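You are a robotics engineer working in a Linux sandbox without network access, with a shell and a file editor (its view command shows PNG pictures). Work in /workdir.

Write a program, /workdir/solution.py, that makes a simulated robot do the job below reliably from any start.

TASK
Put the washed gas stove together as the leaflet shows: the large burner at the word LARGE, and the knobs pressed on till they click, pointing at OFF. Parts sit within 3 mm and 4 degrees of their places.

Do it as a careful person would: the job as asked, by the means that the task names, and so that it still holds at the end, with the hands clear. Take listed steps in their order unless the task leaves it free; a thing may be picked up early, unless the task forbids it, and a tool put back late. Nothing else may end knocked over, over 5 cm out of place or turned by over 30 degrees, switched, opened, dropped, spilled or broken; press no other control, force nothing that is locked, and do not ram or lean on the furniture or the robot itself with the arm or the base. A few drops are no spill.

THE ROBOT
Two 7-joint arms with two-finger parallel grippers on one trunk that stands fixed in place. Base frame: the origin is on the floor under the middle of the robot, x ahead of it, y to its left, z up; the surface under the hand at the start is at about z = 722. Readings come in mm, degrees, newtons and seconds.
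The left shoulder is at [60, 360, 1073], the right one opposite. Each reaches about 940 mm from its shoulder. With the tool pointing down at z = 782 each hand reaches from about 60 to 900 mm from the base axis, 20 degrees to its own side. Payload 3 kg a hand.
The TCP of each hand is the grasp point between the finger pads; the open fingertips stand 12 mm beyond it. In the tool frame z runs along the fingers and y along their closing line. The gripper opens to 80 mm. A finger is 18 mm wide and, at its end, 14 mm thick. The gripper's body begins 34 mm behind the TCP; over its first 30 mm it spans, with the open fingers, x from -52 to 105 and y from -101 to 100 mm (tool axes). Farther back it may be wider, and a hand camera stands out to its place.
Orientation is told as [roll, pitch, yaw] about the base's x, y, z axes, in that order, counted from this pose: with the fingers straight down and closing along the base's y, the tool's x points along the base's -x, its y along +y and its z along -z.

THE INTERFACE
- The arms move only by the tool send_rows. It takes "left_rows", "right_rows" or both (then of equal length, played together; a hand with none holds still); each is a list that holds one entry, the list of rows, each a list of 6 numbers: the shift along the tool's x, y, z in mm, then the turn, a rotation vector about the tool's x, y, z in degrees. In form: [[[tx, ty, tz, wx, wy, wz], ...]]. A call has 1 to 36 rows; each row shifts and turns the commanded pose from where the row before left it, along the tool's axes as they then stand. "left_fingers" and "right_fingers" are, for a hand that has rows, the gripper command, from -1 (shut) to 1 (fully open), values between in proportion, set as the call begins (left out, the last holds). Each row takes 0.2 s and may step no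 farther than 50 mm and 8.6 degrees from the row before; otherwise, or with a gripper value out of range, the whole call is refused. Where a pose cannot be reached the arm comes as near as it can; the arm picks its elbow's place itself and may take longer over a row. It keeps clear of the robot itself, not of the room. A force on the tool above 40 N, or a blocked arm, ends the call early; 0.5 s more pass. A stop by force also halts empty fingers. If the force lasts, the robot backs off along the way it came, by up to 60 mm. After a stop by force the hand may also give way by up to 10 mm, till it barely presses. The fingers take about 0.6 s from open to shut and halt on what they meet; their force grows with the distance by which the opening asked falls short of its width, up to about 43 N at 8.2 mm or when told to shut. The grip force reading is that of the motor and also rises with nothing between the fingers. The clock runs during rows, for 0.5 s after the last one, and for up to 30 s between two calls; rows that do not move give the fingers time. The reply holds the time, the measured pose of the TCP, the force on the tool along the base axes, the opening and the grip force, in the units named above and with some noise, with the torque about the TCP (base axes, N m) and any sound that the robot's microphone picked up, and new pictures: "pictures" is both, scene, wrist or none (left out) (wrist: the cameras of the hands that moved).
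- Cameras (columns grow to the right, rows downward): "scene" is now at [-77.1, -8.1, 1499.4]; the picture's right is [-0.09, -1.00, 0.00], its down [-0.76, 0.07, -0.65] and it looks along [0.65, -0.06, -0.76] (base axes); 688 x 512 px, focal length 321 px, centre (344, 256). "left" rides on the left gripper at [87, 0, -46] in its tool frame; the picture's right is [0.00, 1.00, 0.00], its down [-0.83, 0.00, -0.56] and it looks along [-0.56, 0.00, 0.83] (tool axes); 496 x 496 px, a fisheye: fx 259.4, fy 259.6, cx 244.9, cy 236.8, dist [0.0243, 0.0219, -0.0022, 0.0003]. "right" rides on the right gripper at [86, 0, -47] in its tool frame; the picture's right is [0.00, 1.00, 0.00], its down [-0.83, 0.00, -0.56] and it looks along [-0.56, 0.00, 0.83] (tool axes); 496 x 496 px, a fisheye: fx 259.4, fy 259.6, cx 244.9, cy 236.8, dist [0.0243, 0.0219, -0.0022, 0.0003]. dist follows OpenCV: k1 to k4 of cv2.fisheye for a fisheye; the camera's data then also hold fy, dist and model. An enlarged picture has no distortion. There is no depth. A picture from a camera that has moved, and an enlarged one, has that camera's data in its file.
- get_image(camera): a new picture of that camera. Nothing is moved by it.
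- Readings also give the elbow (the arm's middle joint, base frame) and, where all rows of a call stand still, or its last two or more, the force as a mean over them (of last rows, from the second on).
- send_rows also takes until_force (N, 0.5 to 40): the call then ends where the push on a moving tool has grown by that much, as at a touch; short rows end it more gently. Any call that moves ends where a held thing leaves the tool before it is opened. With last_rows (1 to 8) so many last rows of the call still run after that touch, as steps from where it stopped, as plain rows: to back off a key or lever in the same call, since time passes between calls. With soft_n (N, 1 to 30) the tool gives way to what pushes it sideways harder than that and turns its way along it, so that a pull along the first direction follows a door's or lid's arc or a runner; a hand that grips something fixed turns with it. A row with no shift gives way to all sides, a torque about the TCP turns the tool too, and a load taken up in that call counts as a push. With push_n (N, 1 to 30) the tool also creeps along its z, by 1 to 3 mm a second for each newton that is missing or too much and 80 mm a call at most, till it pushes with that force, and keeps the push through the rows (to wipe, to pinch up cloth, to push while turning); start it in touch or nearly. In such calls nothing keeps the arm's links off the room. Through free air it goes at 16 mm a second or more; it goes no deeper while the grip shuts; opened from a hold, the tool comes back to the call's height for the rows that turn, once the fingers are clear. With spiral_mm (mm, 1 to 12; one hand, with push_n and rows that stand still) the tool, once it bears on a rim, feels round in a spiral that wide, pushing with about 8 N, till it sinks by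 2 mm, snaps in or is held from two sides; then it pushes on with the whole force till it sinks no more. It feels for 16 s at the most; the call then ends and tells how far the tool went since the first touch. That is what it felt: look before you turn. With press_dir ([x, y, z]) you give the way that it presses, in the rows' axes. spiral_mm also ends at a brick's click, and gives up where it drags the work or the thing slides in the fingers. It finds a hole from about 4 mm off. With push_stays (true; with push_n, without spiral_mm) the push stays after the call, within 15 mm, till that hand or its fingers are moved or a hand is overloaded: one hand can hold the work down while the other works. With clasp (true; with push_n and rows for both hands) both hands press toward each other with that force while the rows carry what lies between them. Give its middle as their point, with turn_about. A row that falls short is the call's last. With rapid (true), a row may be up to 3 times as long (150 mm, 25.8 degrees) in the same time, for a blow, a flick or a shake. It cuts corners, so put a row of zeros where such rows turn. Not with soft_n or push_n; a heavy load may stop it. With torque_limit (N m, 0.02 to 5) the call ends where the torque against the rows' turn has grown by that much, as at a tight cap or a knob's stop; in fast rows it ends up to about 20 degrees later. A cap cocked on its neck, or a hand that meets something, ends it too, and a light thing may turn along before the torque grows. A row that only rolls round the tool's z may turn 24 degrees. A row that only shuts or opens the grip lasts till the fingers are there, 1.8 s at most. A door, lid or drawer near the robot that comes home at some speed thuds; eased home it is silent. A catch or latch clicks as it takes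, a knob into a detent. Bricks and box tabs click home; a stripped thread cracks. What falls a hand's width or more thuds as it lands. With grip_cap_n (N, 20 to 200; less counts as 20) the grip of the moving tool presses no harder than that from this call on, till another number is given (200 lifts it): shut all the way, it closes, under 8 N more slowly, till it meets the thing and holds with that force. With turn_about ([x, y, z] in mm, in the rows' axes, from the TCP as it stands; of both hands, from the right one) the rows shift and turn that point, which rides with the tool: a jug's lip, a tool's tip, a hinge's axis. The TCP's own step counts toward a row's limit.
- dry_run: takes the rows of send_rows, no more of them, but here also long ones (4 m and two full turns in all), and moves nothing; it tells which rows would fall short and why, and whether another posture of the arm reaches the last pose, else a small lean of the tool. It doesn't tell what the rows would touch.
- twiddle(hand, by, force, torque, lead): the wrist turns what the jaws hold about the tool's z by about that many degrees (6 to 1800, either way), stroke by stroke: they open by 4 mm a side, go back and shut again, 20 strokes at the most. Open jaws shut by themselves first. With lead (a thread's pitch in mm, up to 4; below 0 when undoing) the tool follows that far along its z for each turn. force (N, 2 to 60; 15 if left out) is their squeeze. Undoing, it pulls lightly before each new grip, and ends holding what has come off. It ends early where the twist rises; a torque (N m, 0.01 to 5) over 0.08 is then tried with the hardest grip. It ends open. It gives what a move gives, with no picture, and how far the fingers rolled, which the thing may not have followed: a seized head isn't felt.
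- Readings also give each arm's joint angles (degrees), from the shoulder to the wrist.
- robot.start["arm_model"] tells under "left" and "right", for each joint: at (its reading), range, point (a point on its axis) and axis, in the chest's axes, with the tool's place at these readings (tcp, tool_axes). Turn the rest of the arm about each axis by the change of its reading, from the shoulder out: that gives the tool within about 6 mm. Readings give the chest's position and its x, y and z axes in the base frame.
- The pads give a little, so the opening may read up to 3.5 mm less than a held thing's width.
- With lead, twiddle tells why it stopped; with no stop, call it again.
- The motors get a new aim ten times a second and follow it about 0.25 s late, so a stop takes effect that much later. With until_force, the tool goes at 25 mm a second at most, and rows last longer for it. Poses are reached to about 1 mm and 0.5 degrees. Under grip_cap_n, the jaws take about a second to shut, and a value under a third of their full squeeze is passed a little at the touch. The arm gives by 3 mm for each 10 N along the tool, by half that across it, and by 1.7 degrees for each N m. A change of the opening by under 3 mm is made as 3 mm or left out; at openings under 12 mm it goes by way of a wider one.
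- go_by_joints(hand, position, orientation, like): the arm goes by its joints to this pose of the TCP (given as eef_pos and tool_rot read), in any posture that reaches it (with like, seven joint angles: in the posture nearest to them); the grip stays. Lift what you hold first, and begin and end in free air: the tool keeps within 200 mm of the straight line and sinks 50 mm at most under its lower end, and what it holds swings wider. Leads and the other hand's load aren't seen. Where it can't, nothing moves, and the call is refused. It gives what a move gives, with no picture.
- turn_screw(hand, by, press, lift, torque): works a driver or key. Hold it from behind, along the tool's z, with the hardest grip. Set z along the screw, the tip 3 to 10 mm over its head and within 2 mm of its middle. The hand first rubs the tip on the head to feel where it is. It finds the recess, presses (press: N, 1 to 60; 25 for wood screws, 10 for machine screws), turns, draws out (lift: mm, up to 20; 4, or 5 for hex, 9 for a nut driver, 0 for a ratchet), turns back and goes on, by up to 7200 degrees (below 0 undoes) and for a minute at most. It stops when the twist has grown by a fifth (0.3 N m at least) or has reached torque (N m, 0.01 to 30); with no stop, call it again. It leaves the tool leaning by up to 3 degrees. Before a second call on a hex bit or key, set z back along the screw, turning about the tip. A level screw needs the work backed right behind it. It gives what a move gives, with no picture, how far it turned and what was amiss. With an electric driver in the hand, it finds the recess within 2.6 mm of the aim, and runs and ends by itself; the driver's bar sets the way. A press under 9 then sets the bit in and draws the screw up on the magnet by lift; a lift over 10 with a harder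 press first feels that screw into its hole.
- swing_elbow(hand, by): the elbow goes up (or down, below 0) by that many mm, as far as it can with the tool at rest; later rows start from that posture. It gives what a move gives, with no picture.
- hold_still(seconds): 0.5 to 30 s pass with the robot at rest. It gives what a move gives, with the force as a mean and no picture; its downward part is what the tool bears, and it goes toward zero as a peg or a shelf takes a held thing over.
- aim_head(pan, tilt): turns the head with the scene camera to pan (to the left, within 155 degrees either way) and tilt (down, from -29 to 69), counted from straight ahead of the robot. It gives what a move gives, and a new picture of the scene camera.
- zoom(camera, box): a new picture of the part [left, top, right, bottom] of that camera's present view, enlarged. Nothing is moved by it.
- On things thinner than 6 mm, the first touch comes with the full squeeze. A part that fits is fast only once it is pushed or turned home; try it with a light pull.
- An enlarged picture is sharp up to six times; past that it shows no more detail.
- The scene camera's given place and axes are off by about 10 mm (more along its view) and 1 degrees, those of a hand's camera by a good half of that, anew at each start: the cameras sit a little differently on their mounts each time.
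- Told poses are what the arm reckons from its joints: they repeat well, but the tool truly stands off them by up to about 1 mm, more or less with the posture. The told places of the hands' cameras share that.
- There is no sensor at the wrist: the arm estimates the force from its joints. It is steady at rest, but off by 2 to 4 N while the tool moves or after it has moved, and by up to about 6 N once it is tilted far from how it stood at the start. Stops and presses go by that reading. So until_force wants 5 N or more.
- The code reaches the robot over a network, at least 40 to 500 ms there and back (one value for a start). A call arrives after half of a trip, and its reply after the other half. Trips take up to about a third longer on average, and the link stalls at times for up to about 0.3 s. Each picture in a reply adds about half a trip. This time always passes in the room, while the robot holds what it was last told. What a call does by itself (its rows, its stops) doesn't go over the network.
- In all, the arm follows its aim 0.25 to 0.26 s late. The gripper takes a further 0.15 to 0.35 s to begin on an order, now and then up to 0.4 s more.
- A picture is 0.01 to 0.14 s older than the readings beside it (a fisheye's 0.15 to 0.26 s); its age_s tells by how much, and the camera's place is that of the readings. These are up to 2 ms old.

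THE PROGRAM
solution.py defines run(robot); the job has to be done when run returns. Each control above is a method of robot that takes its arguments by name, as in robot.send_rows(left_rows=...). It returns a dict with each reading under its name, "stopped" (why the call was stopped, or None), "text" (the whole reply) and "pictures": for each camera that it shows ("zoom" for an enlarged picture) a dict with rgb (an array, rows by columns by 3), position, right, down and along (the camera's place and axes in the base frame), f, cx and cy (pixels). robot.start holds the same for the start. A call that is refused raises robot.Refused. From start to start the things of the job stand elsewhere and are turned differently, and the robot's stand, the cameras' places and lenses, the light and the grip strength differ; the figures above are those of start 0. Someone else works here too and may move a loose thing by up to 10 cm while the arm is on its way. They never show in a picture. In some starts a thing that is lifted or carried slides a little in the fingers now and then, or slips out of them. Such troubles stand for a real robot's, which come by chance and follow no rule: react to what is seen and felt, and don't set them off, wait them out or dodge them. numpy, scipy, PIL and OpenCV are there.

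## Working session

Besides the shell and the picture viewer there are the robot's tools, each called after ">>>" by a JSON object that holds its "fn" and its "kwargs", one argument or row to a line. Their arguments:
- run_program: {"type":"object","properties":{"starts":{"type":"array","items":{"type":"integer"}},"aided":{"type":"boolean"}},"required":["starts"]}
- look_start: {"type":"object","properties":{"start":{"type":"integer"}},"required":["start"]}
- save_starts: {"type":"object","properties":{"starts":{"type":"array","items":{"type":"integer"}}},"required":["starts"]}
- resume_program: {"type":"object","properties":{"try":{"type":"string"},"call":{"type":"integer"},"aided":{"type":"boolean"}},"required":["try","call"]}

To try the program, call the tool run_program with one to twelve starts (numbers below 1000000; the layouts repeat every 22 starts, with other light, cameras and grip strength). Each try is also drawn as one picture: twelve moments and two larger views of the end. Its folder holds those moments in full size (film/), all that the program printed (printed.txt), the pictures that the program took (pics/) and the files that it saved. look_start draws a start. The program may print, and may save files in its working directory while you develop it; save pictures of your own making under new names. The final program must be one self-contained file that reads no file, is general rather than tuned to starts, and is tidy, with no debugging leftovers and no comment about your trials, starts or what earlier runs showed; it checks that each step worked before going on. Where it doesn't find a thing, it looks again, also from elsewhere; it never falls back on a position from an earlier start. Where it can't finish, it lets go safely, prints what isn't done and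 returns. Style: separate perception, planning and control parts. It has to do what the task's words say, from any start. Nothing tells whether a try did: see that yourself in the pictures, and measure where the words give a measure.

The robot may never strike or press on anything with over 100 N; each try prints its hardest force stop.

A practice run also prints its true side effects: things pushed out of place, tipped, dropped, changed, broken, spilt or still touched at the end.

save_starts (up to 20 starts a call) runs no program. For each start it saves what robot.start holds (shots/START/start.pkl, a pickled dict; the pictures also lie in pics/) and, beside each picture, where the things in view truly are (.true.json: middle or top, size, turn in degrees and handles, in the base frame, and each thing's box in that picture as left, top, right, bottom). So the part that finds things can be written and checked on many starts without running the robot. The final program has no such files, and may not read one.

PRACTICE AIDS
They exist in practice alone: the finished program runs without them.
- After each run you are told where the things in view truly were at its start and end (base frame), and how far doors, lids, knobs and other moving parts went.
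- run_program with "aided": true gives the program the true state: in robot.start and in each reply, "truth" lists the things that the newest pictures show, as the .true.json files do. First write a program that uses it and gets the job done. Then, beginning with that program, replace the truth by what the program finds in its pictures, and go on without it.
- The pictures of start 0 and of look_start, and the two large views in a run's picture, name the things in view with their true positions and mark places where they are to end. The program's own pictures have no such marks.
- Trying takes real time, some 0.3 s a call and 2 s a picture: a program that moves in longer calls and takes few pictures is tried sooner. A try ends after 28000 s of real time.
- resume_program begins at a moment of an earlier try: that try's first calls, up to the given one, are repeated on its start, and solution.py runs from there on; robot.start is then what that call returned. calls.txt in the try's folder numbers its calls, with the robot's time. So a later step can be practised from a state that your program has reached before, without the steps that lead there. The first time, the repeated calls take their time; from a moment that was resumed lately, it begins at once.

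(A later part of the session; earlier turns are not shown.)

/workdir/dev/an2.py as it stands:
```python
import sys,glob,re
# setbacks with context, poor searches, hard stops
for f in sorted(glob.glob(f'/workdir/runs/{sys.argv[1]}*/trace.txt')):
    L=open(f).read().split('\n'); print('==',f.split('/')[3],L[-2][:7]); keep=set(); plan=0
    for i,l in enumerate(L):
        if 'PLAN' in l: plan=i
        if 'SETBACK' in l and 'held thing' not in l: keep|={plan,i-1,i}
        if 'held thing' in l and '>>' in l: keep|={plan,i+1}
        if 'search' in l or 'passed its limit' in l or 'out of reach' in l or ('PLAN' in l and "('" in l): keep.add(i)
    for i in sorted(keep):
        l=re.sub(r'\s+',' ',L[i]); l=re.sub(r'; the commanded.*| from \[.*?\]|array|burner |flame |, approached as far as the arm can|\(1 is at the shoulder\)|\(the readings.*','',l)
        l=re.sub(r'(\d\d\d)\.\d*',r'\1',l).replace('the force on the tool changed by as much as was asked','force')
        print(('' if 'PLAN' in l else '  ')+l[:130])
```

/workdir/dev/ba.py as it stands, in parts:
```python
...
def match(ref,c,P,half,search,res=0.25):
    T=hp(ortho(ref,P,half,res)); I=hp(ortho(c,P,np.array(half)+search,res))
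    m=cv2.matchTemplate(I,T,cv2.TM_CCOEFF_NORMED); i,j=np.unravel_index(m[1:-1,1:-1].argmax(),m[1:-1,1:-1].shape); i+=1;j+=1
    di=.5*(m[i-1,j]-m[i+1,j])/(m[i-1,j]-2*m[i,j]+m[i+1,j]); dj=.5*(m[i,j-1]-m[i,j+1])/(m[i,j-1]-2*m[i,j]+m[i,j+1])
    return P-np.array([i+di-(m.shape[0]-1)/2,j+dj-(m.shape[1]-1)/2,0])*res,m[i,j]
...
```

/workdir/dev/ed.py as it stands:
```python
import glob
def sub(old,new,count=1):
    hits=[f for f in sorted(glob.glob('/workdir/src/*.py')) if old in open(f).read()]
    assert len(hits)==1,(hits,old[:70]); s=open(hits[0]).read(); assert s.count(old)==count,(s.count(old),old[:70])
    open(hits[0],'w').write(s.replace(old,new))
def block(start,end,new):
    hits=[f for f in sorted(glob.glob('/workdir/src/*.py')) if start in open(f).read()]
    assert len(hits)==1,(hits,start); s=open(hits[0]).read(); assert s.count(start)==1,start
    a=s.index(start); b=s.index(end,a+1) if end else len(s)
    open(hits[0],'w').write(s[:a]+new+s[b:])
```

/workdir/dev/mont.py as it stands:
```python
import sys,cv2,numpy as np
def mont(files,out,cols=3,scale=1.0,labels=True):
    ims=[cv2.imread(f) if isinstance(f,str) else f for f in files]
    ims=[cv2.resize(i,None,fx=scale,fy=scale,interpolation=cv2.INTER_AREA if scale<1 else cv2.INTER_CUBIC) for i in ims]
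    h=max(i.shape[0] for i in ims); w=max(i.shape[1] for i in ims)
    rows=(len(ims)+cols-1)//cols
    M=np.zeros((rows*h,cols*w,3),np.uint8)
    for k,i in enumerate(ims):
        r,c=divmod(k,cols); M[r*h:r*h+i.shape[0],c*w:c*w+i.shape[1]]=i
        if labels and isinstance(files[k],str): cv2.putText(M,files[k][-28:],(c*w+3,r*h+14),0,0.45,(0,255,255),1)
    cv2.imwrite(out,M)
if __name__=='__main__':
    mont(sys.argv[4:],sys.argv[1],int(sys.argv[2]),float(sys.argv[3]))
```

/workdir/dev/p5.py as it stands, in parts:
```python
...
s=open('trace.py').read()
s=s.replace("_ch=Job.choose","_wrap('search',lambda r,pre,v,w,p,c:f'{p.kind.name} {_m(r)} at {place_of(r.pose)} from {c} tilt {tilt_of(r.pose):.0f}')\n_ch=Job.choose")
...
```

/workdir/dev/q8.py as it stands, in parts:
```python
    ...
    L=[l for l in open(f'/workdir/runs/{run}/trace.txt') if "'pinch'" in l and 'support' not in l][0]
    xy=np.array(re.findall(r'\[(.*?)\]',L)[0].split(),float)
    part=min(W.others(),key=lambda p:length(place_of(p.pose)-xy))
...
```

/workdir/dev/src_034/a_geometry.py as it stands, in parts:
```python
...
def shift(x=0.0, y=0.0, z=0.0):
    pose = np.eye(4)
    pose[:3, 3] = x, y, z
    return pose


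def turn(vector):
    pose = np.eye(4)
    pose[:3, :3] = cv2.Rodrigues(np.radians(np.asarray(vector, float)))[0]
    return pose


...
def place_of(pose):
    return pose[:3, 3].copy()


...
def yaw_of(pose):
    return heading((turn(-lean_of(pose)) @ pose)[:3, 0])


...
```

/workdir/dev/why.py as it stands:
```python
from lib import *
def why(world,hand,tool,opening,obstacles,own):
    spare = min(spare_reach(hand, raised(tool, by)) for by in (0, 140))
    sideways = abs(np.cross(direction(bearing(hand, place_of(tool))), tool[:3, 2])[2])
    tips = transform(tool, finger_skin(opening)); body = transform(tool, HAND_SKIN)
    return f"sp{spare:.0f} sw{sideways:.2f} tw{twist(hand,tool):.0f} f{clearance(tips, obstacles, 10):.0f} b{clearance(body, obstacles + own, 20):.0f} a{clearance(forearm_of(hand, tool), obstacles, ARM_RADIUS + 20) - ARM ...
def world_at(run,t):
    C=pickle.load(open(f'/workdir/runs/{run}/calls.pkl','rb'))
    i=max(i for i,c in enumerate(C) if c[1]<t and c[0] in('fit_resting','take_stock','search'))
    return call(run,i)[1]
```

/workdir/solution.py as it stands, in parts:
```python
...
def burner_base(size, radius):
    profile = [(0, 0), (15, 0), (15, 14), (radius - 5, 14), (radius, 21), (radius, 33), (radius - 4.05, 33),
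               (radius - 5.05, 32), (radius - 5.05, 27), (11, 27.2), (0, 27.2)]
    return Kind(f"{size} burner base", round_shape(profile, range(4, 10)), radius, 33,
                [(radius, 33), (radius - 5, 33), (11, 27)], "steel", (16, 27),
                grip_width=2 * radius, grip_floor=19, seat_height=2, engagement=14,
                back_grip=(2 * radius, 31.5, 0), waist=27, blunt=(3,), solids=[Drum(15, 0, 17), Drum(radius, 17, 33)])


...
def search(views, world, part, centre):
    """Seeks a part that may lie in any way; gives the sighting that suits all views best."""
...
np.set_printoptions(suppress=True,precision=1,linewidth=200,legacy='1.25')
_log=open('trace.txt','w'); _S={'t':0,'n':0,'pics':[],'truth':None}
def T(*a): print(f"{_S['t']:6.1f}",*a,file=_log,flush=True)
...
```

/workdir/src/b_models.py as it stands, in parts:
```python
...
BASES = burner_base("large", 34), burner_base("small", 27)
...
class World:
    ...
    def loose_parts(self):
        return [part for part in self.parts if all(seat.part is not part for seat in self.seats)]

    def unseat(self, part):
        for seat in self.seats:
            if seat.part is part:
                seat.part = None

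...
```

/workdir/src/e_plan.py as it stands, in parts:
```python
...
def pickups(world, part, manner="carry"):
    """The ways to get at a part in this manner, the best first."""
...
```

>>> {"fn": "run_program", "kwargs": {
  "starts": [156,166,168,169,154,155,157,158]
}}

```text
start 156: the program ran to its end; ended at 958 s after 476 calls; force stops 0; side effects: none; picture: runs/035_start156/film.png
truly, at the start (base frame, mm): drip pan middle [267.0, 636.0, 735.0], turned -94.0 degrees; large burner base middle [663.0, 546.0, 745.0], turned 73.0 degrees; large flame ring middle [721.0, 248.0, 737.0], turned -89.0 degrees; large burner cap middle [367.0, 820.0, 737.0], turned -72.0 degrees; pan support middle [446.0, -175.0, 759.0], turned -81.0 degrees; drip pan middle [466.0, 627.0, 735.0], turned -77.0 degrees; small burner base middle [674.0, 440.0, 745.0], turned -84.0 degrees; small flame ring middle [749.0, 88.0, 737.0], turned -168.0 degrees; small burner cap middle [610.0, 864.0, 737.0], turned 8.0 degrees; pan support middle [632.0, -131.0, 759.0], turned -76.0 degrees; drip pan middle [688.0, 730.0, 735.0], turned 1.0 degrees; small burner base middle [702.0, 355.0, 745.0], turned -22.0 degrees; small flame ring middle [885.0, 76.0, 737.0], turned 96.0 degrees; small burner cap middle [481.0, 877.0, 737.0], turned 132.0 degrees; pan support middle [869.0, -173.0, 759.0], turned 91.0 degrees; stove knob middle [481.0, -305.0, 743.0], turned 73.0 degrees
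truly, at the end (base frame, mm): drip pan middle [492.0, 53.0, 807.0], turned 174.0 degrees; large burner base middle [405.0, 424.0, 819.0], turned 72.0 degrees; large flame ring middle [404.0, 424.0, 839.0], turned 14.0 degrees; large burner cap middle [404.0, 424.0, 848.0], turned -118.0 degrees; pan support middle [406.0, 423.0, 834.0], turned 13.0 degrees; drip pan middle [531.0, 258.0, 807.0], turned -94.0 degrees; small burner base middle [491.0, 54.0, 819.0], turned -27.0 degrees; small flame ring middle [530.0, 258.0, 839.0], turned -79.0 degrees; small burner cap middle [491.0, 54.0, 848.0], turned -69.0 degrees; pan support middle [531.0, 258.0, 834.0], turned -77.0 degrees; drip pan middle [406.0, 424.0, 807.0], turned -16.0 degrees; small burner base middle [531.0, 259.0, 819.0], turned 51.0 degrees; small flame ring middle [491.0, 54.0, 839.0], turned 104.0 degrees; small burner cap middle [531.0, 259.0, 848.0], turned 71.0 degrees; pan support middle [493.0, 54.0, 834.0], turned 103.0 degrees; stove knob middle [344.0, 281.0, 817.0], turned -76.0 degrees
Setback: the right arm can't reach a place to look from.
Setback: the drip pan is no longer where it was seen.
The stove is put together.

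start 166: the program ran to its end; ended at 837 s after 436 calls; force stops 0; side effects: none; picture: runs/035_start166/film.png
truly, at the start (base frame, mm): drip pan middle [330.0, 298.0, 722.0], turned -71.0 degrees; large burner base middle [704.0, 233.0, 731.0], turned 33.0 degrees; large flame ring middle [739.0, -156.0, 723.0], turned -78.0 degrees; large burner cap middle [328.0, 524.0, 723.0], turned -135.0 degrees; pan support middle [422.0, -449.0, 746.0], turned -80.0 degrees; drip pan middle [534.0, 340.0, 722.0], turned -94.0 degrees; small burner base middle [728.0, 112.0, 731.0], turned -117.0 degrees; small flame ring middle [774.0, -267.0, 723.0], turned -97.0 degrees; small burner cap middle [358.0, 439.0, 723.0], turned -94.0 degrees; pan support middle [657.0, -479.0, 746.0], turned -91.0 degrees; drip pan middle [836.0, 364.0, 722.0], turned -170.0 degrees; small burner base middle [733.0, -20.0, 731.0], turned -70.0 degrees; small flame ring middle [921.0, -288.0, 723.0], turned 167.0 degrees; small burner cap middle [478.0, 521.0, 723.0], turned -14.0 degrees; pan support middle [837.0, -446.0, 746.0], turned 105.0 degrees; stove knob middle [528.0, -668.0, 729.0], turned -78.0 degrees
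truly, at the end (base frame, mm): drip pan middle [451.0, 118.0, 794.0], turned -63.0 degrees; large burner base middle [451.0, 118.0, 805.0], turned -20.0 degrees; large flame ring middle [451.0, 118.0, 825.0], turned -175.0 degrees; large burner cap middle [452.0, 119.0, 834.0], turned 158.0 degrees; pan support middle [451.0, 119.0, 821.0], turned 8.0 degrees; drip pan middle [562.0, -59.0, 794.0], turned -132.0 degrees; small burner base middle [503.0, -259.0, 805.0], turned -79.0 degrees; small flame ring middle [503.0, -258.0, 825.0], turned 166.0 degrees; small burner cap middle [561.0, -58.0, 834.0], turned -146.0 degrees; pan support middle [563.0, -58.0, 821.0], turned -82.0 degrees; drip pan middle [503.0, -259.0, 794.0], turned 138.0 degrees; small burner base middle [561.0, -59.0, 805.0], turned -153.0 degrees; small flame ring middle [561.0, -59.0, 825.0], turned 144.0 degrees; small burner cap middle [504.0, -258.0, 834.0], turned -81.0 degrees; pan support middle [504.0, -259.0, 821.0], turned 98.0 degrees; stove knob middle [395.0, -147.0, 803.0], turned -82.0 degrees
The stove is put together.

start 168: the program ran to its end; ended at 1347 s after 605 calls; force stops 0; side effects: none; picture: runs/035_start168/film.png
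truly, at the start (base frame, mm): drip pan middle [504.0, 321.0, 723.0], turned -89.0 degrees; large burner base middle [839.0, 83.0, 733.0], turned -100.0 degrees; large flame ring middle [771.0, -172.0, 725.0], turned -76.0 degrees; large burner cap middle [508.0, 530.0, 724.0], turned 122.0 degrees; pan support middle [364.0, -428.0, 747.0], turned -94.0 degrees; drip pan middle [711.0, 282.0, 723.0], turned -101.0 degrees; small burner base middle [896.0, 196.0, 733.0], turned 63.0 degrees; small flame ring middle [771.0, -299.0, 725.0], turned -99.0 degrees; small burner cap middle [641.0, 463.0, 724.0], turned 90.0 degrees; pan support middle [522.0, -480.0, 747.0], turned -98.0 degrees; drip pan middle [918.0, 341.0, 723.0], turned 90.0 degrees; small burner base middle [819.0, -39.0, 733.0], turned 176.0 degrees; small flame ring middle [656.0, -447.0, 725.0], turned -87.0 degrees; small burner cap middle [804.0, 439.0, 724.0], turned 79.0 degrees; pan support middle [751.0, -626.0, 747.0], turned 161.0 degrees; stove knob middle [330.0, -675.0, 731.0], turned -171.0 degrees
truly, at the end (base frame, mm): drip pan middle [605.0, -91.0, 795.0], turned -114.0 degrees; large burner base middle [555.0, 111.0, 807.0], turned -111.0 degrees; large flame ring middle [556.0, 111.0, 827.0], turned -159.0 degrees; large burner cap middle [556.0, 112.0, 835.0], turned 67.0 degrees; pan support middle [758.0, 278.0, 747.0], turned 30.0 degrees; drip pan middle [488.0, -264.0, 795.0], turned -108.0 degrees; small burner base middle [605.0, -91.0, 807.0], turned -28.0 degrees; small flame ring middle [605.0, -91.0, 827.0], turned -65.0 degrees; small burner cap middle [606.0, -90.0, 835.0], turned 34.0 degrees; pan support middle [555.0, 112.0, 822.0], turned -11.0 degrees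; drip pan middle [556.0, 111.0, 795.0], turned 64.0 degrees; small flame ring middle [654.0, -452.0, 725.0], turned -80.0 degrees; small burner cap middle [804.0, 439.0, 724.0], turned 79.0 degrees; pan support middle [606.0, -91.0, 822.0], turned 169.0 degrees; stove knob middle [443.0, 5.0, 805.0], turned -100.0 degrees; stove knob middle [431.0, -59.0, 805.0], turned -100.0 degrees
Setback: the left arm was stopped (stopped in row 6 (left hand): the held thing left the tool; the commanded pose is now the measured one).
Setback: the right arm was stopped (stopped in row 6 (right hand): the held thing left the tool; the commanded pose is now the measured one).
Setback: no small burner base is in sight and within reach.
Setback: no small burner base is in sight and within reach.
Setback: the right arm was stopped (stopped in row 6 (right hand): the held thing left the tool; the commanded pose is now the measured one).
Setback: the right arm was stopped (stopped in row 5 (right hand): the held thing left the tool; the commanded pose is now the measured one).
Setback: the right arm was stopped (stopped in row 10 (right hand): the held thing left the tool; the commanded pose is now the measured one).
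Not done: the small burner base at the right burner, the small flame ring at the right burner, the small burner cap at the right burner, the pan support at the right burner.

start 169: the program ran to its end; ended at 1084 s after 521 calls; force stops 0; side effects: none; picture: runs/035_start169/film.png
truly, at the start (base frame, mm): drip pan middle [509.0, 337.0, 736.0], turned 170.0 degrees; large burner base middle [854.0, 166.0, 745.0], turned 15.0 degrees; large flame ring middle [891.0, -474.0, 737.0], turned -152.0 degrees; large burner cap middle [600.0, 505.0, 737.0], turned -48.0 degrees; pan support middle [427.0, -499.0, 760.0], turned -112.0 degrees; drip pan middle [684.0, 268.0, 736.0], turned -90.0 degrees; small burner base middle [889.0, 45.0, 745.0], turned 160.0 degrees; small flame ring middle [858.0, -221.0, 737.0], turned -90.0 degrees; small burner cap middle [717.0, 509.0, 737.0], turned -153.0 degrees; pan support middle [614.0, -551.0, 760.0], turned -104.0 degrees; drip pan middle [982.0, 342.0, 736.0], turned 42.0 degrees; small burner base middle [984.0, 110.0, 745.0], turned -76.0 degrees; small flame ring middle [804.0, -316.0, 737.0], turned 101.0 degrees; small burner cap middle [749.0, 401.0, 737.0], turned -109.0 degrees; pan support middle [814.0, -662.0, 760.0], turned -167.0 degrees; stove knob middle [415.0, -694.0, 743.0], turned 126.0 degrees
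truly, at the end (base frame, mm): drip pan middle [656.0, -115.0, 808.0], turned 135.0 degrees; large burner base middle [587.0, 82.0, 819.0], turned 11.0 degrees; large flame ring middle [587.0, 82.0, 839.0], turned -112.0 degrees; large burner cap middle [586.0, 82.0, 848.0], turned -97.0 degrees; pan support middle [558.0, -296.0, 835.0], turned -95.0 degrees; drip pan middle [587.0, 81.0, 808.0], turned -109.0 degrees; small burner base middle [556.0, -297.0, 819.0], turned 124.0 degrees; small flame ring middle [656.0, -114.0, 839.0], turned -78.0 degrees; small burner cap middle [556.0, -297.0, 848.0], turned -38.0 degrees; pan support middle [655.0, -114.0, 835.0], turned 86.0 degrees; drip pan middle [557.0, -296.0, 808.0], turned -5.0 degrees; small burner base middle [656.0, -114.0, 819.0], turned -87.0 degrees; small flame ring middle [556.0, -297.0, 839.0], turned -9.0 degrees; small burner cap middle [655.0, -114.0, 848.0], turned -143.0 degrees; pan support middle [588.0, 81.0, 835.0], turned -95.0 degrees; stove knob middle [485.0, -35.0, 817.0], turned -95.0 degrees
The stove is put together.

start 154: the program ran to its end; ended at 1120 s after 495 calls; force stops 0; side effects: none; picture: runs/035_start154/film.png
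truly, at the start (base frame, mm): drip pan middle [380.0, 336.0, 733.0], turned -90.0 degrees; large burner base middle [799.0, 230.0, 743.0], turned -93.0 degrees; large flame ring middle [763.0, -74.0, 735.0], turned 156.0 degrees; large burner cap middle [529.0, 562.0, 734.0], turned 88.0 degrees; pan support middle [400.0, -453.0, 757.0], turned -147.0 degrees; drip pan middle [592.0, 419.0, 733.0], turned -179.0 degrees; small burner base middle [793.0, 132.0, 743.0], turned -97.0 degrees; small flame ring middle [824.0, -207.0, 735.0], turned -114.0 degrees; small burner cap middle [436.0, 478.0, 734.0], turned -20.0 degrees; pan support middle [611.0, -476.0, 757.0], turned -78.0 degrees; drip pan middle [814.0, 434.0, 733.0], turned 16.0 degrees; small burner base middle [792.0, 39.0, 743.0], turned -96.0 degrees; small flame ring middle [921.0, -224.0, 735.0], turned -14.0 degrees; small burner cap middle [626.0, 600.0, 734.0], turned -106.0 degrees; pan support middle [810.0, -479.0, 757.0], turned -154.0 degrees; stove knob middle [363.0, -636.0, 741.0], turned -96.0 degrees
truly, at the end (base frame, mm): drip pan middle [490.0, 151.0, 805.0], turned -117.0 degrees; large burner base middle [490.0, 150.0, 817.0], turned -135.0 degrees; large flame ring middle [491.0, 150.0, 837.0], turned 99.0 degrees; large burner cap middle [490.0, 151.0, 845.0], turned 45.0 degrees; pan support middle [583.0, -36.0, 832.0], turned -88.0 degrees; drip pan middle [582.0, -37.0, 805.0], turned 138.0 degrees; small burner base middle [505.0, -230.0, 817.0], turned -172.0 degrees; small flame ring middle [505.0, -229.0, 837.0], turned -112.0 degrees; small burner cap middle [583.0, -36.0, 845.0], turned -77.0 degrees; pan support middle [505.0, -231.0, 832.0], turned -88.0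 degrees; drip pan middle [504.0, -231.0, 805.0], turned -40.0 degrees; small burner base middle [583.0, -36.0, 817.0], turned -110.0 degrees; small flame ring middle [583.0, -36.0, 837.0], turned 2.0 degrees; small burner cap middle [505.0, -229.0, 845.0], turned -179.0 degrees; pan support middle [490.0, 151.0, 832.0], turned -87.0 degrees; stove knob middle [405.0, -44.0, 815.0], turned -88.0 degrees
Setback: the small flame ring is no longer where it was seen.
Setback: the small flame ring wouldn't slide nearer.
The stove is put together.

start 155: the program ran to its end; ended at 988 s after 442 calls; force stops 0; side effects: none; picture: runs/035_start155/film.png
truly, at the start (base frame, mm): drip pan middle [382.0, 229.0, 720.0], turned -80.0 degrees; large burner base middle [765.0, 186.0, 729.0], turned 104.0 degrees; large flame ring middle [823.0, -129.0, 721.0], turned -75.0 degrees; large burner cap middle [414.0, 401.0, 721.0], turned 169.0 degrees; pan support middle [500.0, -526.0, 744.0], turned -95.0 degrees; drip pan middle [583.0, 268.0, 720.0], turned -75.0 degrees; small burner base middle [750.0, 71.0, 729.0], turned -52.0 degrees; small flame ring middle [813.0, -233.0, 721.0], turned 60.0 degrees; small burner cap middle [480.0, 505.0, 721.0], turned -98.0 degrees; pan support middle [688.0, -494.0, 744.0], turned -76.0 degrees; drip pan middle [807.0, 379.0, 720.0], turned -160.0 degrees; small burner base middle [766.0, -23.0, 729.0], turned -90.0 degrees; small flame ring middle [867.0, -312.0, 721.0], turned -92.0 degrees; small burner cap middle [585.0, 419.0, 721.0], turned -140.0 degrees; pan support middle [894.0, -552.0, 744.0], turned -161.0 degrees; stove knob middle [466.0, -690.0, 727.0], turned -83.0 degrees
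truly, at the end (base frame, mm): drip pan middle [565.0, -320.0, 792.0], turned 95.0 degrees; large burner base middle [500.0, 54.0, 803.0], turned 54.0 degrees; large flame ring middle [500.0, 53.0, 823.0], turned -51.0 degrees; large burner cap middle [499.0, 54.0, 832.0], turned 134.0 degrees; pan support middle [565.0, -319.0, 819.0], turned -81.0 degrees; drip pan middle [616.0, -120.0, 792.0], turned -111.0 degrees; small burner base middle [615.0, -118.0, 803.0], turned 17.0 degrees; small flame ring middle [564.0, -321.0, 823.0], turned -80.0 degrees; small burner cap middle [564.0, -321.0, 832.0], turned 17.0 degrees; pan support middle [617.0, -119.0, 819.0], turned -80.0 degrees; drip pan middle [500.0, 54.0, 792.0], turned 164.0 degrees; small burner base middle [564.0, -321.0, 803.0], turned 145.0 degrees; small flame ring middle [616.0, -118.0, 823.0], turned -68.0 degrees; small burner cap middle [616.0, -119.0, 832.0], turned 169.0 degrees; pan support middle [500.0, 54.0, 819.0], turned 101.0 degrees; stove knob middle [452.0, -213.0, 801.0], turned -80.0 degrees
The stove is put together.

start 157: the program ran to its end; ended at 923 s after 480 calls; force stops 0; side effects: none; picture: runs/035_start157/film.png
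truly, at the start (base frame, mm): drip pan middle [452.0, 535.0, 731.0], turned -179.0 degrees; large burner base middle [828.0, 109.0, 740.0], turned -14.0 degrees; large flame ring middle [754.0, -195.0, 732.0], turned -160.0 degrees; large burner cap middle [622.0, 464.0, 732.0], turned -29.0 degrees; pan support middle [360.0, -438.0, 755.0], turned -77.0 degrees; drip pan middle [556.0, 336.0, 731.0], turned -7.0 degrees; small burner base middle [787.0, 17.0, 740.0], turned 72.0 degrees; small flame ring middle [794.0, -366.0, 732.0], turned 1.0 degrees; small burner cap middle [419.0, 298.0, 732.0], turned -70.0 degrees; pan support middle [560.0, -466.0, 755.0], turned -100.0 degrees; drip pan middle [902.0, 291.0, 731.0], turned 152.0 degrees; small burner base middle [767.0, -91.0, 740.0], turned -105.0 degrees; small flame ring middle [712.0, -365.0, 732.0], turned -89.0 degrees; small burner cap middle [431.0, 388.0, 732.0], turned -83.0 degrees; pan support middle [802.0, -530.0, 755.0], turned 146.0 degrees; stove knob middle [311.0, -617.0, 738.0], turned 53.0 degrees
truly, at the end (base frame, mm): drip pan middle [481.0, -259.0, 803.0], turned 100.0 degrees; large burner base middle [527.0, 118.0, 814.0], turned -21.0 degrees; large flame ring middle [528.0, 118.0, 834.0], turned 148.0 degrees; large burner cap middle [528.0, 118.0, 843.0], turned -67.0 degrees; pan support middle [528.0, 119.0, 830.0], turned -7.0 degrees; drip pan middle [589.0, -81.0, 803.0], turned -44.0 degrees; small burner base middle [588.0, -80.0, 814.0], turned 65.0 degrees; small flame ring middle [480.0, -259.0, 834.0], turned 10.0 degrees; small burner cap middle [480.0, -259.0, 843.0], turned -119.0 degrees; pan support middle [482.0, -259.0, 830.0], turned -97.0 degrees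; drip pan middle [528.0, 119.0, 803.0], turned 129.0 degrees; small burner base middle [480.0, -260.0, 814.0], turned 173.0 degrees; small flame ring middle [588.0, -80.0, 834.0], turned -124.0 degrees; small burner cap middle [588.0, -81.0, 843.0], turned -135.0 degrees; pan support middle [589.0, -81.0, 830.0], turned 173.0 degrees; stove knob middle [421.0, 6.0, 812.0], turned -97.0 degrees
Setback: the right arm was stopped (stopped in row 8 (right hand): the held thing left the tool; the commanded pose is now the measured one).
The stove is put together.

start 158: the program ran to its end; ended at 918 s after 485 calls; force stops 0; side effects: none; picture: runs/035_start158/film.png
truly, at the start (base frame, mm): drip pan middle [533.0, 391.0, 719.0], turned -107.0 degrees; large burner base middle [838.0, 171.0, 729.0], turned -101.0 degrees; large flame ring middle [750.0, -192.0, 721.0], turned 180.0 degrees; large burner cap middle [578.0, 597.0, 721.0], turned 80.0 degrees; pan support middle [339.0, -400.0, 743.0], turned 48.0 degrees; drip pan middle [711.0, 335.0, 719.0], turned -108.0 degrees; small burner base middle [818.0, 84.0, 729.0], turned 169.0 degrees; small flame ring middle [680.0, -382.0, 721.0], turned 167.0 degrees; small burner cap middle [863.0, 496.0, 721.0], turned 18.0 degrees; pan support middle [533.0, -411.0, 743.0], turned 74.0 degrees; drip pan middle [936.0, 299.0, 719.0], turned -109.0 degrees; small burner base middle [823.0, -1.0, 729.0], turned -18.0 degrees; small flame ring middle [723.0, -309.0, 721.0], turned -129.0 degrees; small burner cap middle [749.0, 576.0, 721.0], turned 93.0 degrees; pan support middle [755.0, -544.0, 743.0], turned 13.0 degrees; stove knob middle [266.0, -547.0, 727.0], turned -168.0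 degrees
truly, at the end (base frame, mm): drip pan middle [562.0, 174.0, 791.0], turned -120.0 degrees; large burner base middle [562.0, 174.0, 803.0], turned 36.0 degrees; large flame ring middle [562.0, 174.0, 823.0], turned 167.0 degrees; large burner cap middle [561.0, 173.0, 832.0], turned 38.0 degrees; pan support middle [602.0, -30.0, 818.0], turned 78.0 degrees; drip pan middle [601.0, -30.0, 791.0], turned -136.0 degrees; small burner base middle [602.0, -30.0, 803.0], turned 156.0 degrees; small flame ring middle [602.0, -30.0, 823.0], turned 125.0 degrees; small burner cap middle [478.0, -197.0, 832.0], turned -39.0 degrees; pan support middle [477.0, -198.0, 818.0], turned 77.0 degrees; drip pan middle [477.0, -198.0, 791.0], turned -137.0 degrees; small burner base middle [477.0, -197.0, 803.0], turned -47.0 degrees; small flame ring middle [478.0, -196.0, 823.0], turned 173.0 degrees; small burner cap middle [602.0, -31.0, 832.0], turned 35.0 degrees; pan support middle [562.0, 173.0, 818.0], turned 77.0 degrees; stove knob middle [430.0, 9.0, 801.0], turned -103.0 degrees
Setback: the left arm was stopped (stopped in row 11 (left hand): the held thing left the tool; the commanded pose is now the measured one).
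The stove is put together.
```

```bash
cd /workdir && python3 dev/an2.py 035_start168; python3 dev/an2.py 035_start154; python3 dev/an2.py 035_start156; python3 dev/an2.py 035_start169;  python3 dev/an2.py 035_start166
```

```text
== 035_start168 1347.0 
 139 PLAN left drip pan [711 280 716] pitch 0 cost 12 middle burner
   158 at [710, 278, 839] [-0.1, -0.3, -67.2] F [1.2, 0.2, 0.0] o 32.0 [ -1. 36. 9. 103 -7. 41. -56.]
   171 #3 search drip pan 0.74+0.67 at [710 280 715] tilt 0
 312 PLAN right small base [818 -39.3 716] pitch 18 cost 47 right burner
   332 at [817, -38.4, 855] [0.2, 17.7, -157] F [1.9, -1.2, 0.9] o 22.2 [ -4. 69. 46. 63. -54. 49. -158]
   364 #24 search small base 0.60+0.43 at [734 -83.4 747] tilt 180
   400 #25 search small base 0.69+0.41 at [735 -83.8 747] tilt 178
 495 PLAN right pan support [ 363 -428 716] pitch 0 cost 7 ('carry', ([492, 325, 716]))
 549 PLAN left pan support [492 325 716] pitch 29 cost -103 ('rake', ([959, 198, 718]))
   626 #39 search small base 0.80+0.76 at [870 233 715] tilt 0
 626 PLAN left small base [870 233 716] pitch 10 cost 60 middle burner
   672 #44 fit_resting small base 0.79+0.74 [-1. 1. -0.4][0.2 0.2 0. ]
   672 SETBACK no small base is in sight and within reach
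   706 #48 search small base 0.66+0.42 at [735 -84.2 748] tilt 178
   706 SETBACK no small base is in sight and within reach
 740 PLAN right small ring [ 656 -447 716] pitch 0 cost 9 middle burner
   762 at [655, -441, 859] [0.2, 0.2, 140] F [0.9, 2.0, 0.0] o 43.0 [ -46. 34. 40. 115 -32. 43. -127]
   790 #57 search small ring 0.76+0.72 at [ 654 -452 715] tilt 0
 826 PLAN right large ring [ 771 -171 716] pitch 0 cost 14 left burner
   844 at [771, -172, 853] [0.0, 0.1, 149] F [1.4, -0.3, 0.1] o 44.1 [ -15. 58. 43. 76. -42. 62. -116]
   875 #68 search large ring 0.78+0.73 at [ 773 -163 715] tilt 0
1031 PLAN right pan support [ 749 -625 716] pitch 0 cost 2 middle burner
  1052 at [804, -545, 898] [0.1, 0.0, 26.2] F [1.1, 1.7, 0.5] o 0.0 [-24. 53. 17. 64. -15. 64. -34.]
  1090 #97 search pan support 0.86+0.80 at [ 769 -560 715] tilt 0
== 035_start154 1120.2 
 392 PLAN right small ring [ 824 -206 726 ] pitch 0 cost 11 right burner
   407 #32 fit_resting small ring 0.15+0.02 [ 3.8 -3.2 0.6][0.2 0.7 0. ]
   407 SETBACK the small ring is no longer where it was seen
   444 #36 search small ring 0.70+0.66 at [ 824 -282 725] tilt 0
 525 PLAN right small ring [ 921 -223 726 ] pitch 33 cost -55 ('hook', ([ 793, -243, 726 ]))
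   550 at [876, -277, 751] [-0.6, 33.2, -171] F [-1.5, 1.5, -0.7] o 80.0 [ -2. 68. 8. 72. -16. 8. -175]
   550 SETBACK the small ring wouldn't slide nearer
   589 #52 search small ring 0.76+0.73 at [ 873 -230 725] tilt 0
== 035_start156  957.5 
  
   68.1 SETBACK the right arm can't reach a place to look from
 126 PLAN left drip pan [688 729 727] pitch 0 cost 11 left burner
   139 #2 fit_resting drip pan 0.32+0.06 [-2.1 2.1 -0.1][-0.2 0.1 -0. ]
   139 SETBACK the drip pan is no longer where it was seen
   157 #3 search drip pan 0.68+0.54 at [643 699 727] tilt 0
   190 #4 search drip pan 0.66+0.53 at [643 699 727] tilt 0
 465 PLAN left small ring [885 77. 727] pitch 29 cost 3 ('hook', ([799, 106, 727]))
== 035_start169 1083.7 
 163 PLAN left drip pan [980 343 728] pitch 33 cost -63 ('hook', ([850, 345, 728]))
 306 PLAN left small base [889 45. 728] pitch 33 cost 95 ('pinch', ([866, 183, 728]))
 381 PLAN right pan support [ 613 -550 728] pitch 0 cost 1 ('carry', ([473, 291, 728]))
 425 PLAN left pan support [473 291 728] pitch 37 cost -50 ('rake', ([970, 137, 730]))
   497 #38 search small base 0.77+0.67 at [893 184 728] tilt 0
== 035_start166  837.0 
 393 PLAN right small ring [ 920 -288 715] pitch 24 cost 140 ('pinch', ([ 839, -250, 715]))
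```

View /workdir/runs/035_start168/film.png

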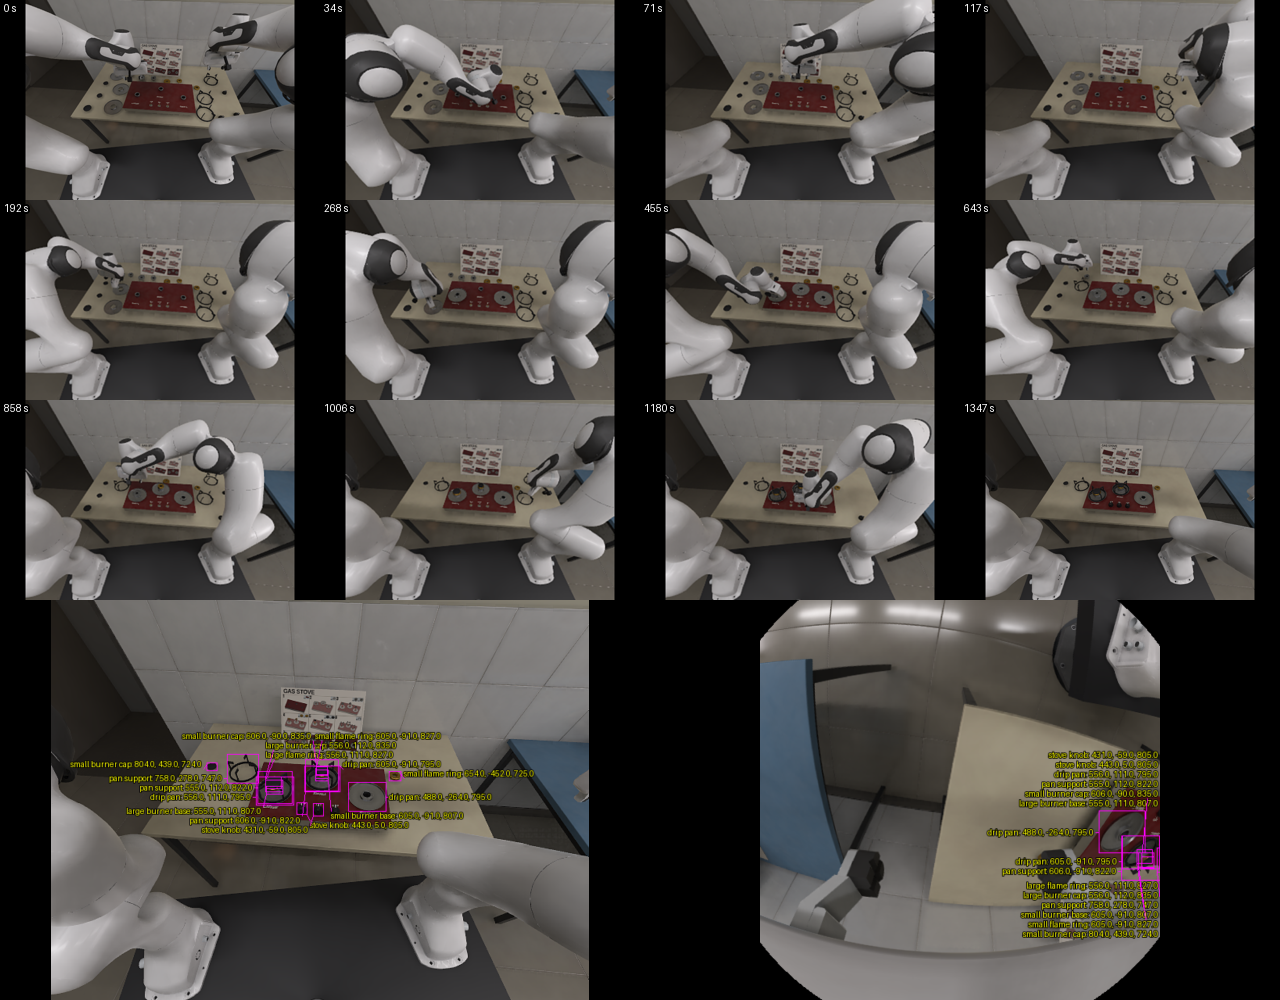

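```bash
cd /workdir/dev && cat > q9.py <<'E'
import glob,re,numpy as np
np.set_printoptions(suppress=True,precision=0)
num=lambda s:np.array(re.split(r'[ ,]+',s.strip()),float)
for f in sorted(glob.glob('/workdir/runs/*/trace.txt')):
    if 'drops' in open(f.replace('trace.txt','solution.py')).read()[-3000:]: continue
    L=open(f).read().split('\n'); st=[l for l in L if re.match(r' *[\d.]+ stove ',l)]
    if not st: continue
    S=num(re.findall(r'\[(.*?)\]',st[0])[0]); yaw=np.radians(float(st[0].split()[-1])); R=np.array([[np.cos(yaw),np.sin(yaw),0],[-np.sin(yaw),np.cos(yaw),0],[0,0,1]])
    for i,l in enumerate(L):
        if 'PLAN' in l: plan=l
        if 'held thing' in l and '>>' in l and ' at ' in L[i+1]:
            p=num(re.findall(r'\[(.*?)\]',L[i+1])[0]); s=None
            for m in L[i+1:]:
                if 'PLAN' in m: break
                if ' search ' in m: s=m
            if s and 'tilt' in s:
                q=num(re.findall(r'at \[(.*?)\]',s)[0]); name=re.search(r'search (.*?) \d',s).group(1)
                print(f.split('/')[3][:3]+'_'+f.split('start')[1].split('/')[0],name.split()[0][0]+name.split()[-1],(R@(p-S)).round().astype(int),(R@(q-S)).round().astype(int),int(np.hypot(*(p-q)[:2])),'tilt',s.split()[-1])
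E
python3 q9.py | sort -k2,2 | awk '{$1=$1};1' | grep -v "dpan\|psupport"; python3 q9.py | wc -l
```

```text
027_41 kknob [-59 421 20] [ 302 -690 -56] 1167 tilt 61
028_114 kknob [ 48 -325 111] [ 56 -353 -51] 29 tilt 125
029_119 kknob [ -9 -313 112] [ 0 -345 -73] 32 tilt 0
029_119 kknob [-131 -550 113] [-139 -568 -73] 19 tilt 0
029_119 kknob [-133 -427 112] [-119 -476 -73] 50 tilt 0
029_120 kknob [ 0 -422 96] [ 5 -474 -73] 51 tilt 0
031_128 kknob [ -3 -310 112] [ 5 -333 -72] 24 tilt 0
031_128 kknob [ 84 -478 102] [ 70 -452 -50] 29 tilt 125
032_135 kknob [ 71 -486 -14] [ 7 -546 -73] 88 tilt 0
032_138 kknob [ -44 -331 77] [ 12 -390 -73] 81 tilt 0
032_141 kknob [ -8 -352 77] [ -11 -367 -53] 15 tilt 93
023_9 lbase [ 96 154 65] [220 153 -39] 123 tilt 179
024_12 lbase [ 88 420 79] [188 378 -39] 107 tilt 179
026_20 lbase [298 260 168] [235 184 -41] 98 tilt 179
023_15 lcap [-24 397 93] [-39 498 -56] 102 tilt 179
023_15 lcap [-32 480 7] [ 28 504 -73] 63 tilt 0
023_15 lcap [-67 477 110] [-74 480 -56] 7 tilt 178
028_111 lcap [-48 545 80] [ 55 660 -38] 154 tilt 73
028_113 lcap [ 8 281 86] [ 10 351 -73] 70 tilt 0
030_119 lcap [-39 630 75] [-39 630 -73] 0 tilt 0
030_124 lcap [-60 346 86] [-50 435 -56] 90 tilt 179
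032_135 lcap [ 77 433 84] [ 54 458 -73] 33 tilt 0
024_12 lring [ 227 -120 74] [ 228 -118 -72] 1 tilt 0
035_168 lring [244 -49 65] [244 -41 -73] 8 tilt 0
021_9 sbase [270 18 79] [286 7 -60] 20 tilt 59
023_14 sbase [-43 386 86] [-75 371 -39] 35 tilt 179
023_14 sbase [272 20 84] [270 94 -40] 73 tilt 178
024_12 sbase [239 14 78] [234 90 -39] 75 tilt 179
028_113 sbase [244 12 62] [201 -61 -32] 84 tilt 158
032_141 sbase [372 268 73] [372 275 -73] 6 tilt 0
033_153 sbase [240 42 73] [230 50 -60] 12 tilt 60
035_168 sbase [265 90 68] [192 31 -40] 93 tilt 178
027_41 scap [ 120 -180 25] [ 121 -179 16] 0 tilt 179
027_41 scap [ 47 311 96] [ 31 329 -56] 23 tilt 179
028_111 scap [123 535 69] [124 482 -56] 52 tilt 178
029_119 scap [-100 569 78] [-101 570 -56] 1 tilt 179
029_119 scap [-129 617 39] [-100 569 -56] 56 tilt 175
030_120 scap [ 61 438 60] [ 59 441 -73] 3 tilt 0
030_124 scap [ 98 304 94] [149 395 -56] 103 tilt 179
033_150 scap [-27 556 -21] [-35 562 -73] 9 tilt 0
034_134 scap [124 258 92] [ 90 356 -56] 103 tilt 177
035_158 scap [201 436 -3] [200 449 -73] 12 tilt 0
021_7 sring [ -12 -166 72] [ 27 -184 12] 42 tilt 29
024_18 sring [ 267 -166 50] [ 267 -165 -72] 0 tilt 0
024_18 sring [ 268 -166 55] [ 268 -165 -73] 1 tilt 0
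027_41 sring [ 305 -282 78] [ 301 -278 -72] 5 tilt 0
028_129 sring [ 305 -283 66] [ 306 -284 -72] 1 tilt 0
032_135 sring [ 223 -267 55] [ 223 -266 -73] 0 tilt 0
035_168 sring [ 178 -335 71] [ 179 -346 -72] 11 tilt 0
66
```

```bash
cd /workdir/dev && cat > q10.py <<'E'
from why import *
import lib
for run,t in (('035_start168',366),('035_start155',300),('035_start169',300)):
    W=world_at(run,t); print(run,place_of(W.stove),round(yaw_of(W.stove)))
    for kind in BASES[::-1]:
        part=[p for p in W.parts if p.kind is kind][-1]; W.unseat(part)
        W2=replace(W,parts=[p for p in W.parts if p is part or p not in W.loose_parts()])
        for grip in ((2*kind.radius,31.5,0),(30,12,0),(30,9,0)):
            kind.back_grip=grip; out=[]
            for y in (-150,-75,0,75,150):
                s=''
                for x in range(154+kind.radius+1,260,8):
                    part.pose=W.stove@shift(x,y,-72+33)@turn(180*X); part.lost=False
                    P=lib.pickups(W2,part,'pass'); s+='.' if not P else str(min(9,int(P[0].cost/20)))
                out.append(s)
            print('  ',kind.name[:5],grip,*out)
E
time python3 q10.py
```

```text
035_start168 [540.65 -79.7  788.23] -10
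   small (54, 31.5, 0) 2211100000 2211100000 2222200000 ...4311111 ......2212
   small (30, 12, 0) 2100000000 1111000000 2100100000 1111110000 2111221111
   small (30, 9, 0) 1100000000 1000000000 2100000000 1111100000 2111221111
   large (68, 31.5, 0) 211110000 221100000 122200000 ...311111 .....2112
   large (30, 12, 0) 100000000 111000000 100100000 111110000 1112.1111
   large (30, 9, 0) 100000000 000000000 100000000 111100000 1111.1111
035_start155 [ 551.9  -129.79  784.82] 10
   small (54, 31.5, 0) 322.200001 2222100001 23.3300111 ....211111 2222200001
   small (30, 12, 0) 2100000000 1111000000 1101100000 1111100001 1100000000
   small (30, 9, 0) 2100000000 1000000000 1100100000 1111100000 1100000000
   large (68, 31.5, 0) 22.210001 223200001 2..300111 ....11111 222200001
   large (30, 12, 0) 100000000 111000000 100100000 111110000 100000000
   large (30, 9, 0) 100000000 000000000 100100000 111100000 100000000
035_start169 [ 591.24 -109.21  800.68] -5
   small (54, 31.5, 0) 4222200000 33.3100111 .....11111 ......2222 ........33
   small (30, 12, 0) 2100000000 1111100000 222.111001 ..2..22111 ......3222
   small (30, 9, 0) 1100000000 1001100000 2221111001 .22..22111 ......3222
   large (68, 31.5, 0) 222210000 333300111 ....11111 .....2222 .......33
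   large (30, 12, 0) 100000000 111100000 21.111001 .2...2211 .....3222
   large (30, 9, 0) 100000000 001100000 211111001 22...2111 .....3222
real	3m28.921s
user	3m28.656s
sys	0m0.179s
```

```bash
cd /workdir/dev && python3 - <<'E'
from ed import *
sub("back_grip=(2 * radius, 31.5, 0), waist=27,","back_grip=(30, 12, 0), waist=27,")
E
cat flips.py; cd ..; cat src/*.py dev/trace.py > solution.py
```

```text
_adv=Job.advance; _flipped=set()
def _advance(s,number):
    if number in _flipped or any(p.lost and p.kind is s.steps[number][0].kind for p in s.world.parts): return _adv(s,number)
    W=s.world; P=cheapest_first(q for part,_ in matching(W,open_seats(s.steps[number])) for q in pickups(W,part))
    plan=next((q for q in P if any(distance_from(OTHER[q.hand],x)<800 for x in handy_spots(W,q.part,[OTHER[q.hand]])[:1])),None)
    if plan is None: _flipped.add(number); return
    part=plan.part
    s.engage(plan.hand)
    if not s.approach(plan): return _adv(s,number)
    _flipped.add(number); T('PLAN FLIP',part.kind.name,plan.hand)
    strain=lambda hand,tool: abs(SIDES[hand]*twist(hand, tool)-(10 if hand==plan.hand else 55)) + 2 * tilt_of(tool @ TOOL_DOWN)
    meeting = shift(max(W.stove[0, 3],520), 0, W.top(part)+170) @ turn(-90 * SIDES[plan.hand] * X)
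    plan.goal = min((meeting @ turn(Z * yaw) for yaw in range(0, 360, 15)), key=lambda pose: strain(plan.hand, pose @ plan.hold))
    fingers = [box.moved(plan.hold) for box in finger_boxes(plan.width)]
    seq = [Plan(OTHER[plan.hand], part, "pass", hold) for hold in passing_holds(part, 0, 0)]
    for q in seq: q.cost = strain(q.hand, plan.goal @ q.hold) - 20 * clearance(transform(q.hold, finger_skin(q.width)), fingers, 15)
    plan.sequel=cheapest_first(seq)[0]
    f=Fitter(s.arms,W,plan)
    def deliver():
        if f.plan.manner!='pass': return f.pass_on()
        M=shift(z=part.kind.height)@turn(180*X); part.pose=f.arm.pose@inverse(f.hold)
        p=next(q for q in (delivery(W,replace(f.plan,hold=M@f.hold),spot,W.obstacles(part)) for spot in handy_spots(W,part,[f.plan.hand])) if q.cost<np.inf)
        f.plan=replace(p,hold=f.hold,goal=p.goal@M); f.carry(); f.touch_down(); part.lost=True
    global ridge_turn
    rt=ridge_turn; ridge_turn=lambda *a:0; f.deliver=deliver
    try: f.run()
    finally: ridge_turn=rt
Job.advance=_advance
```

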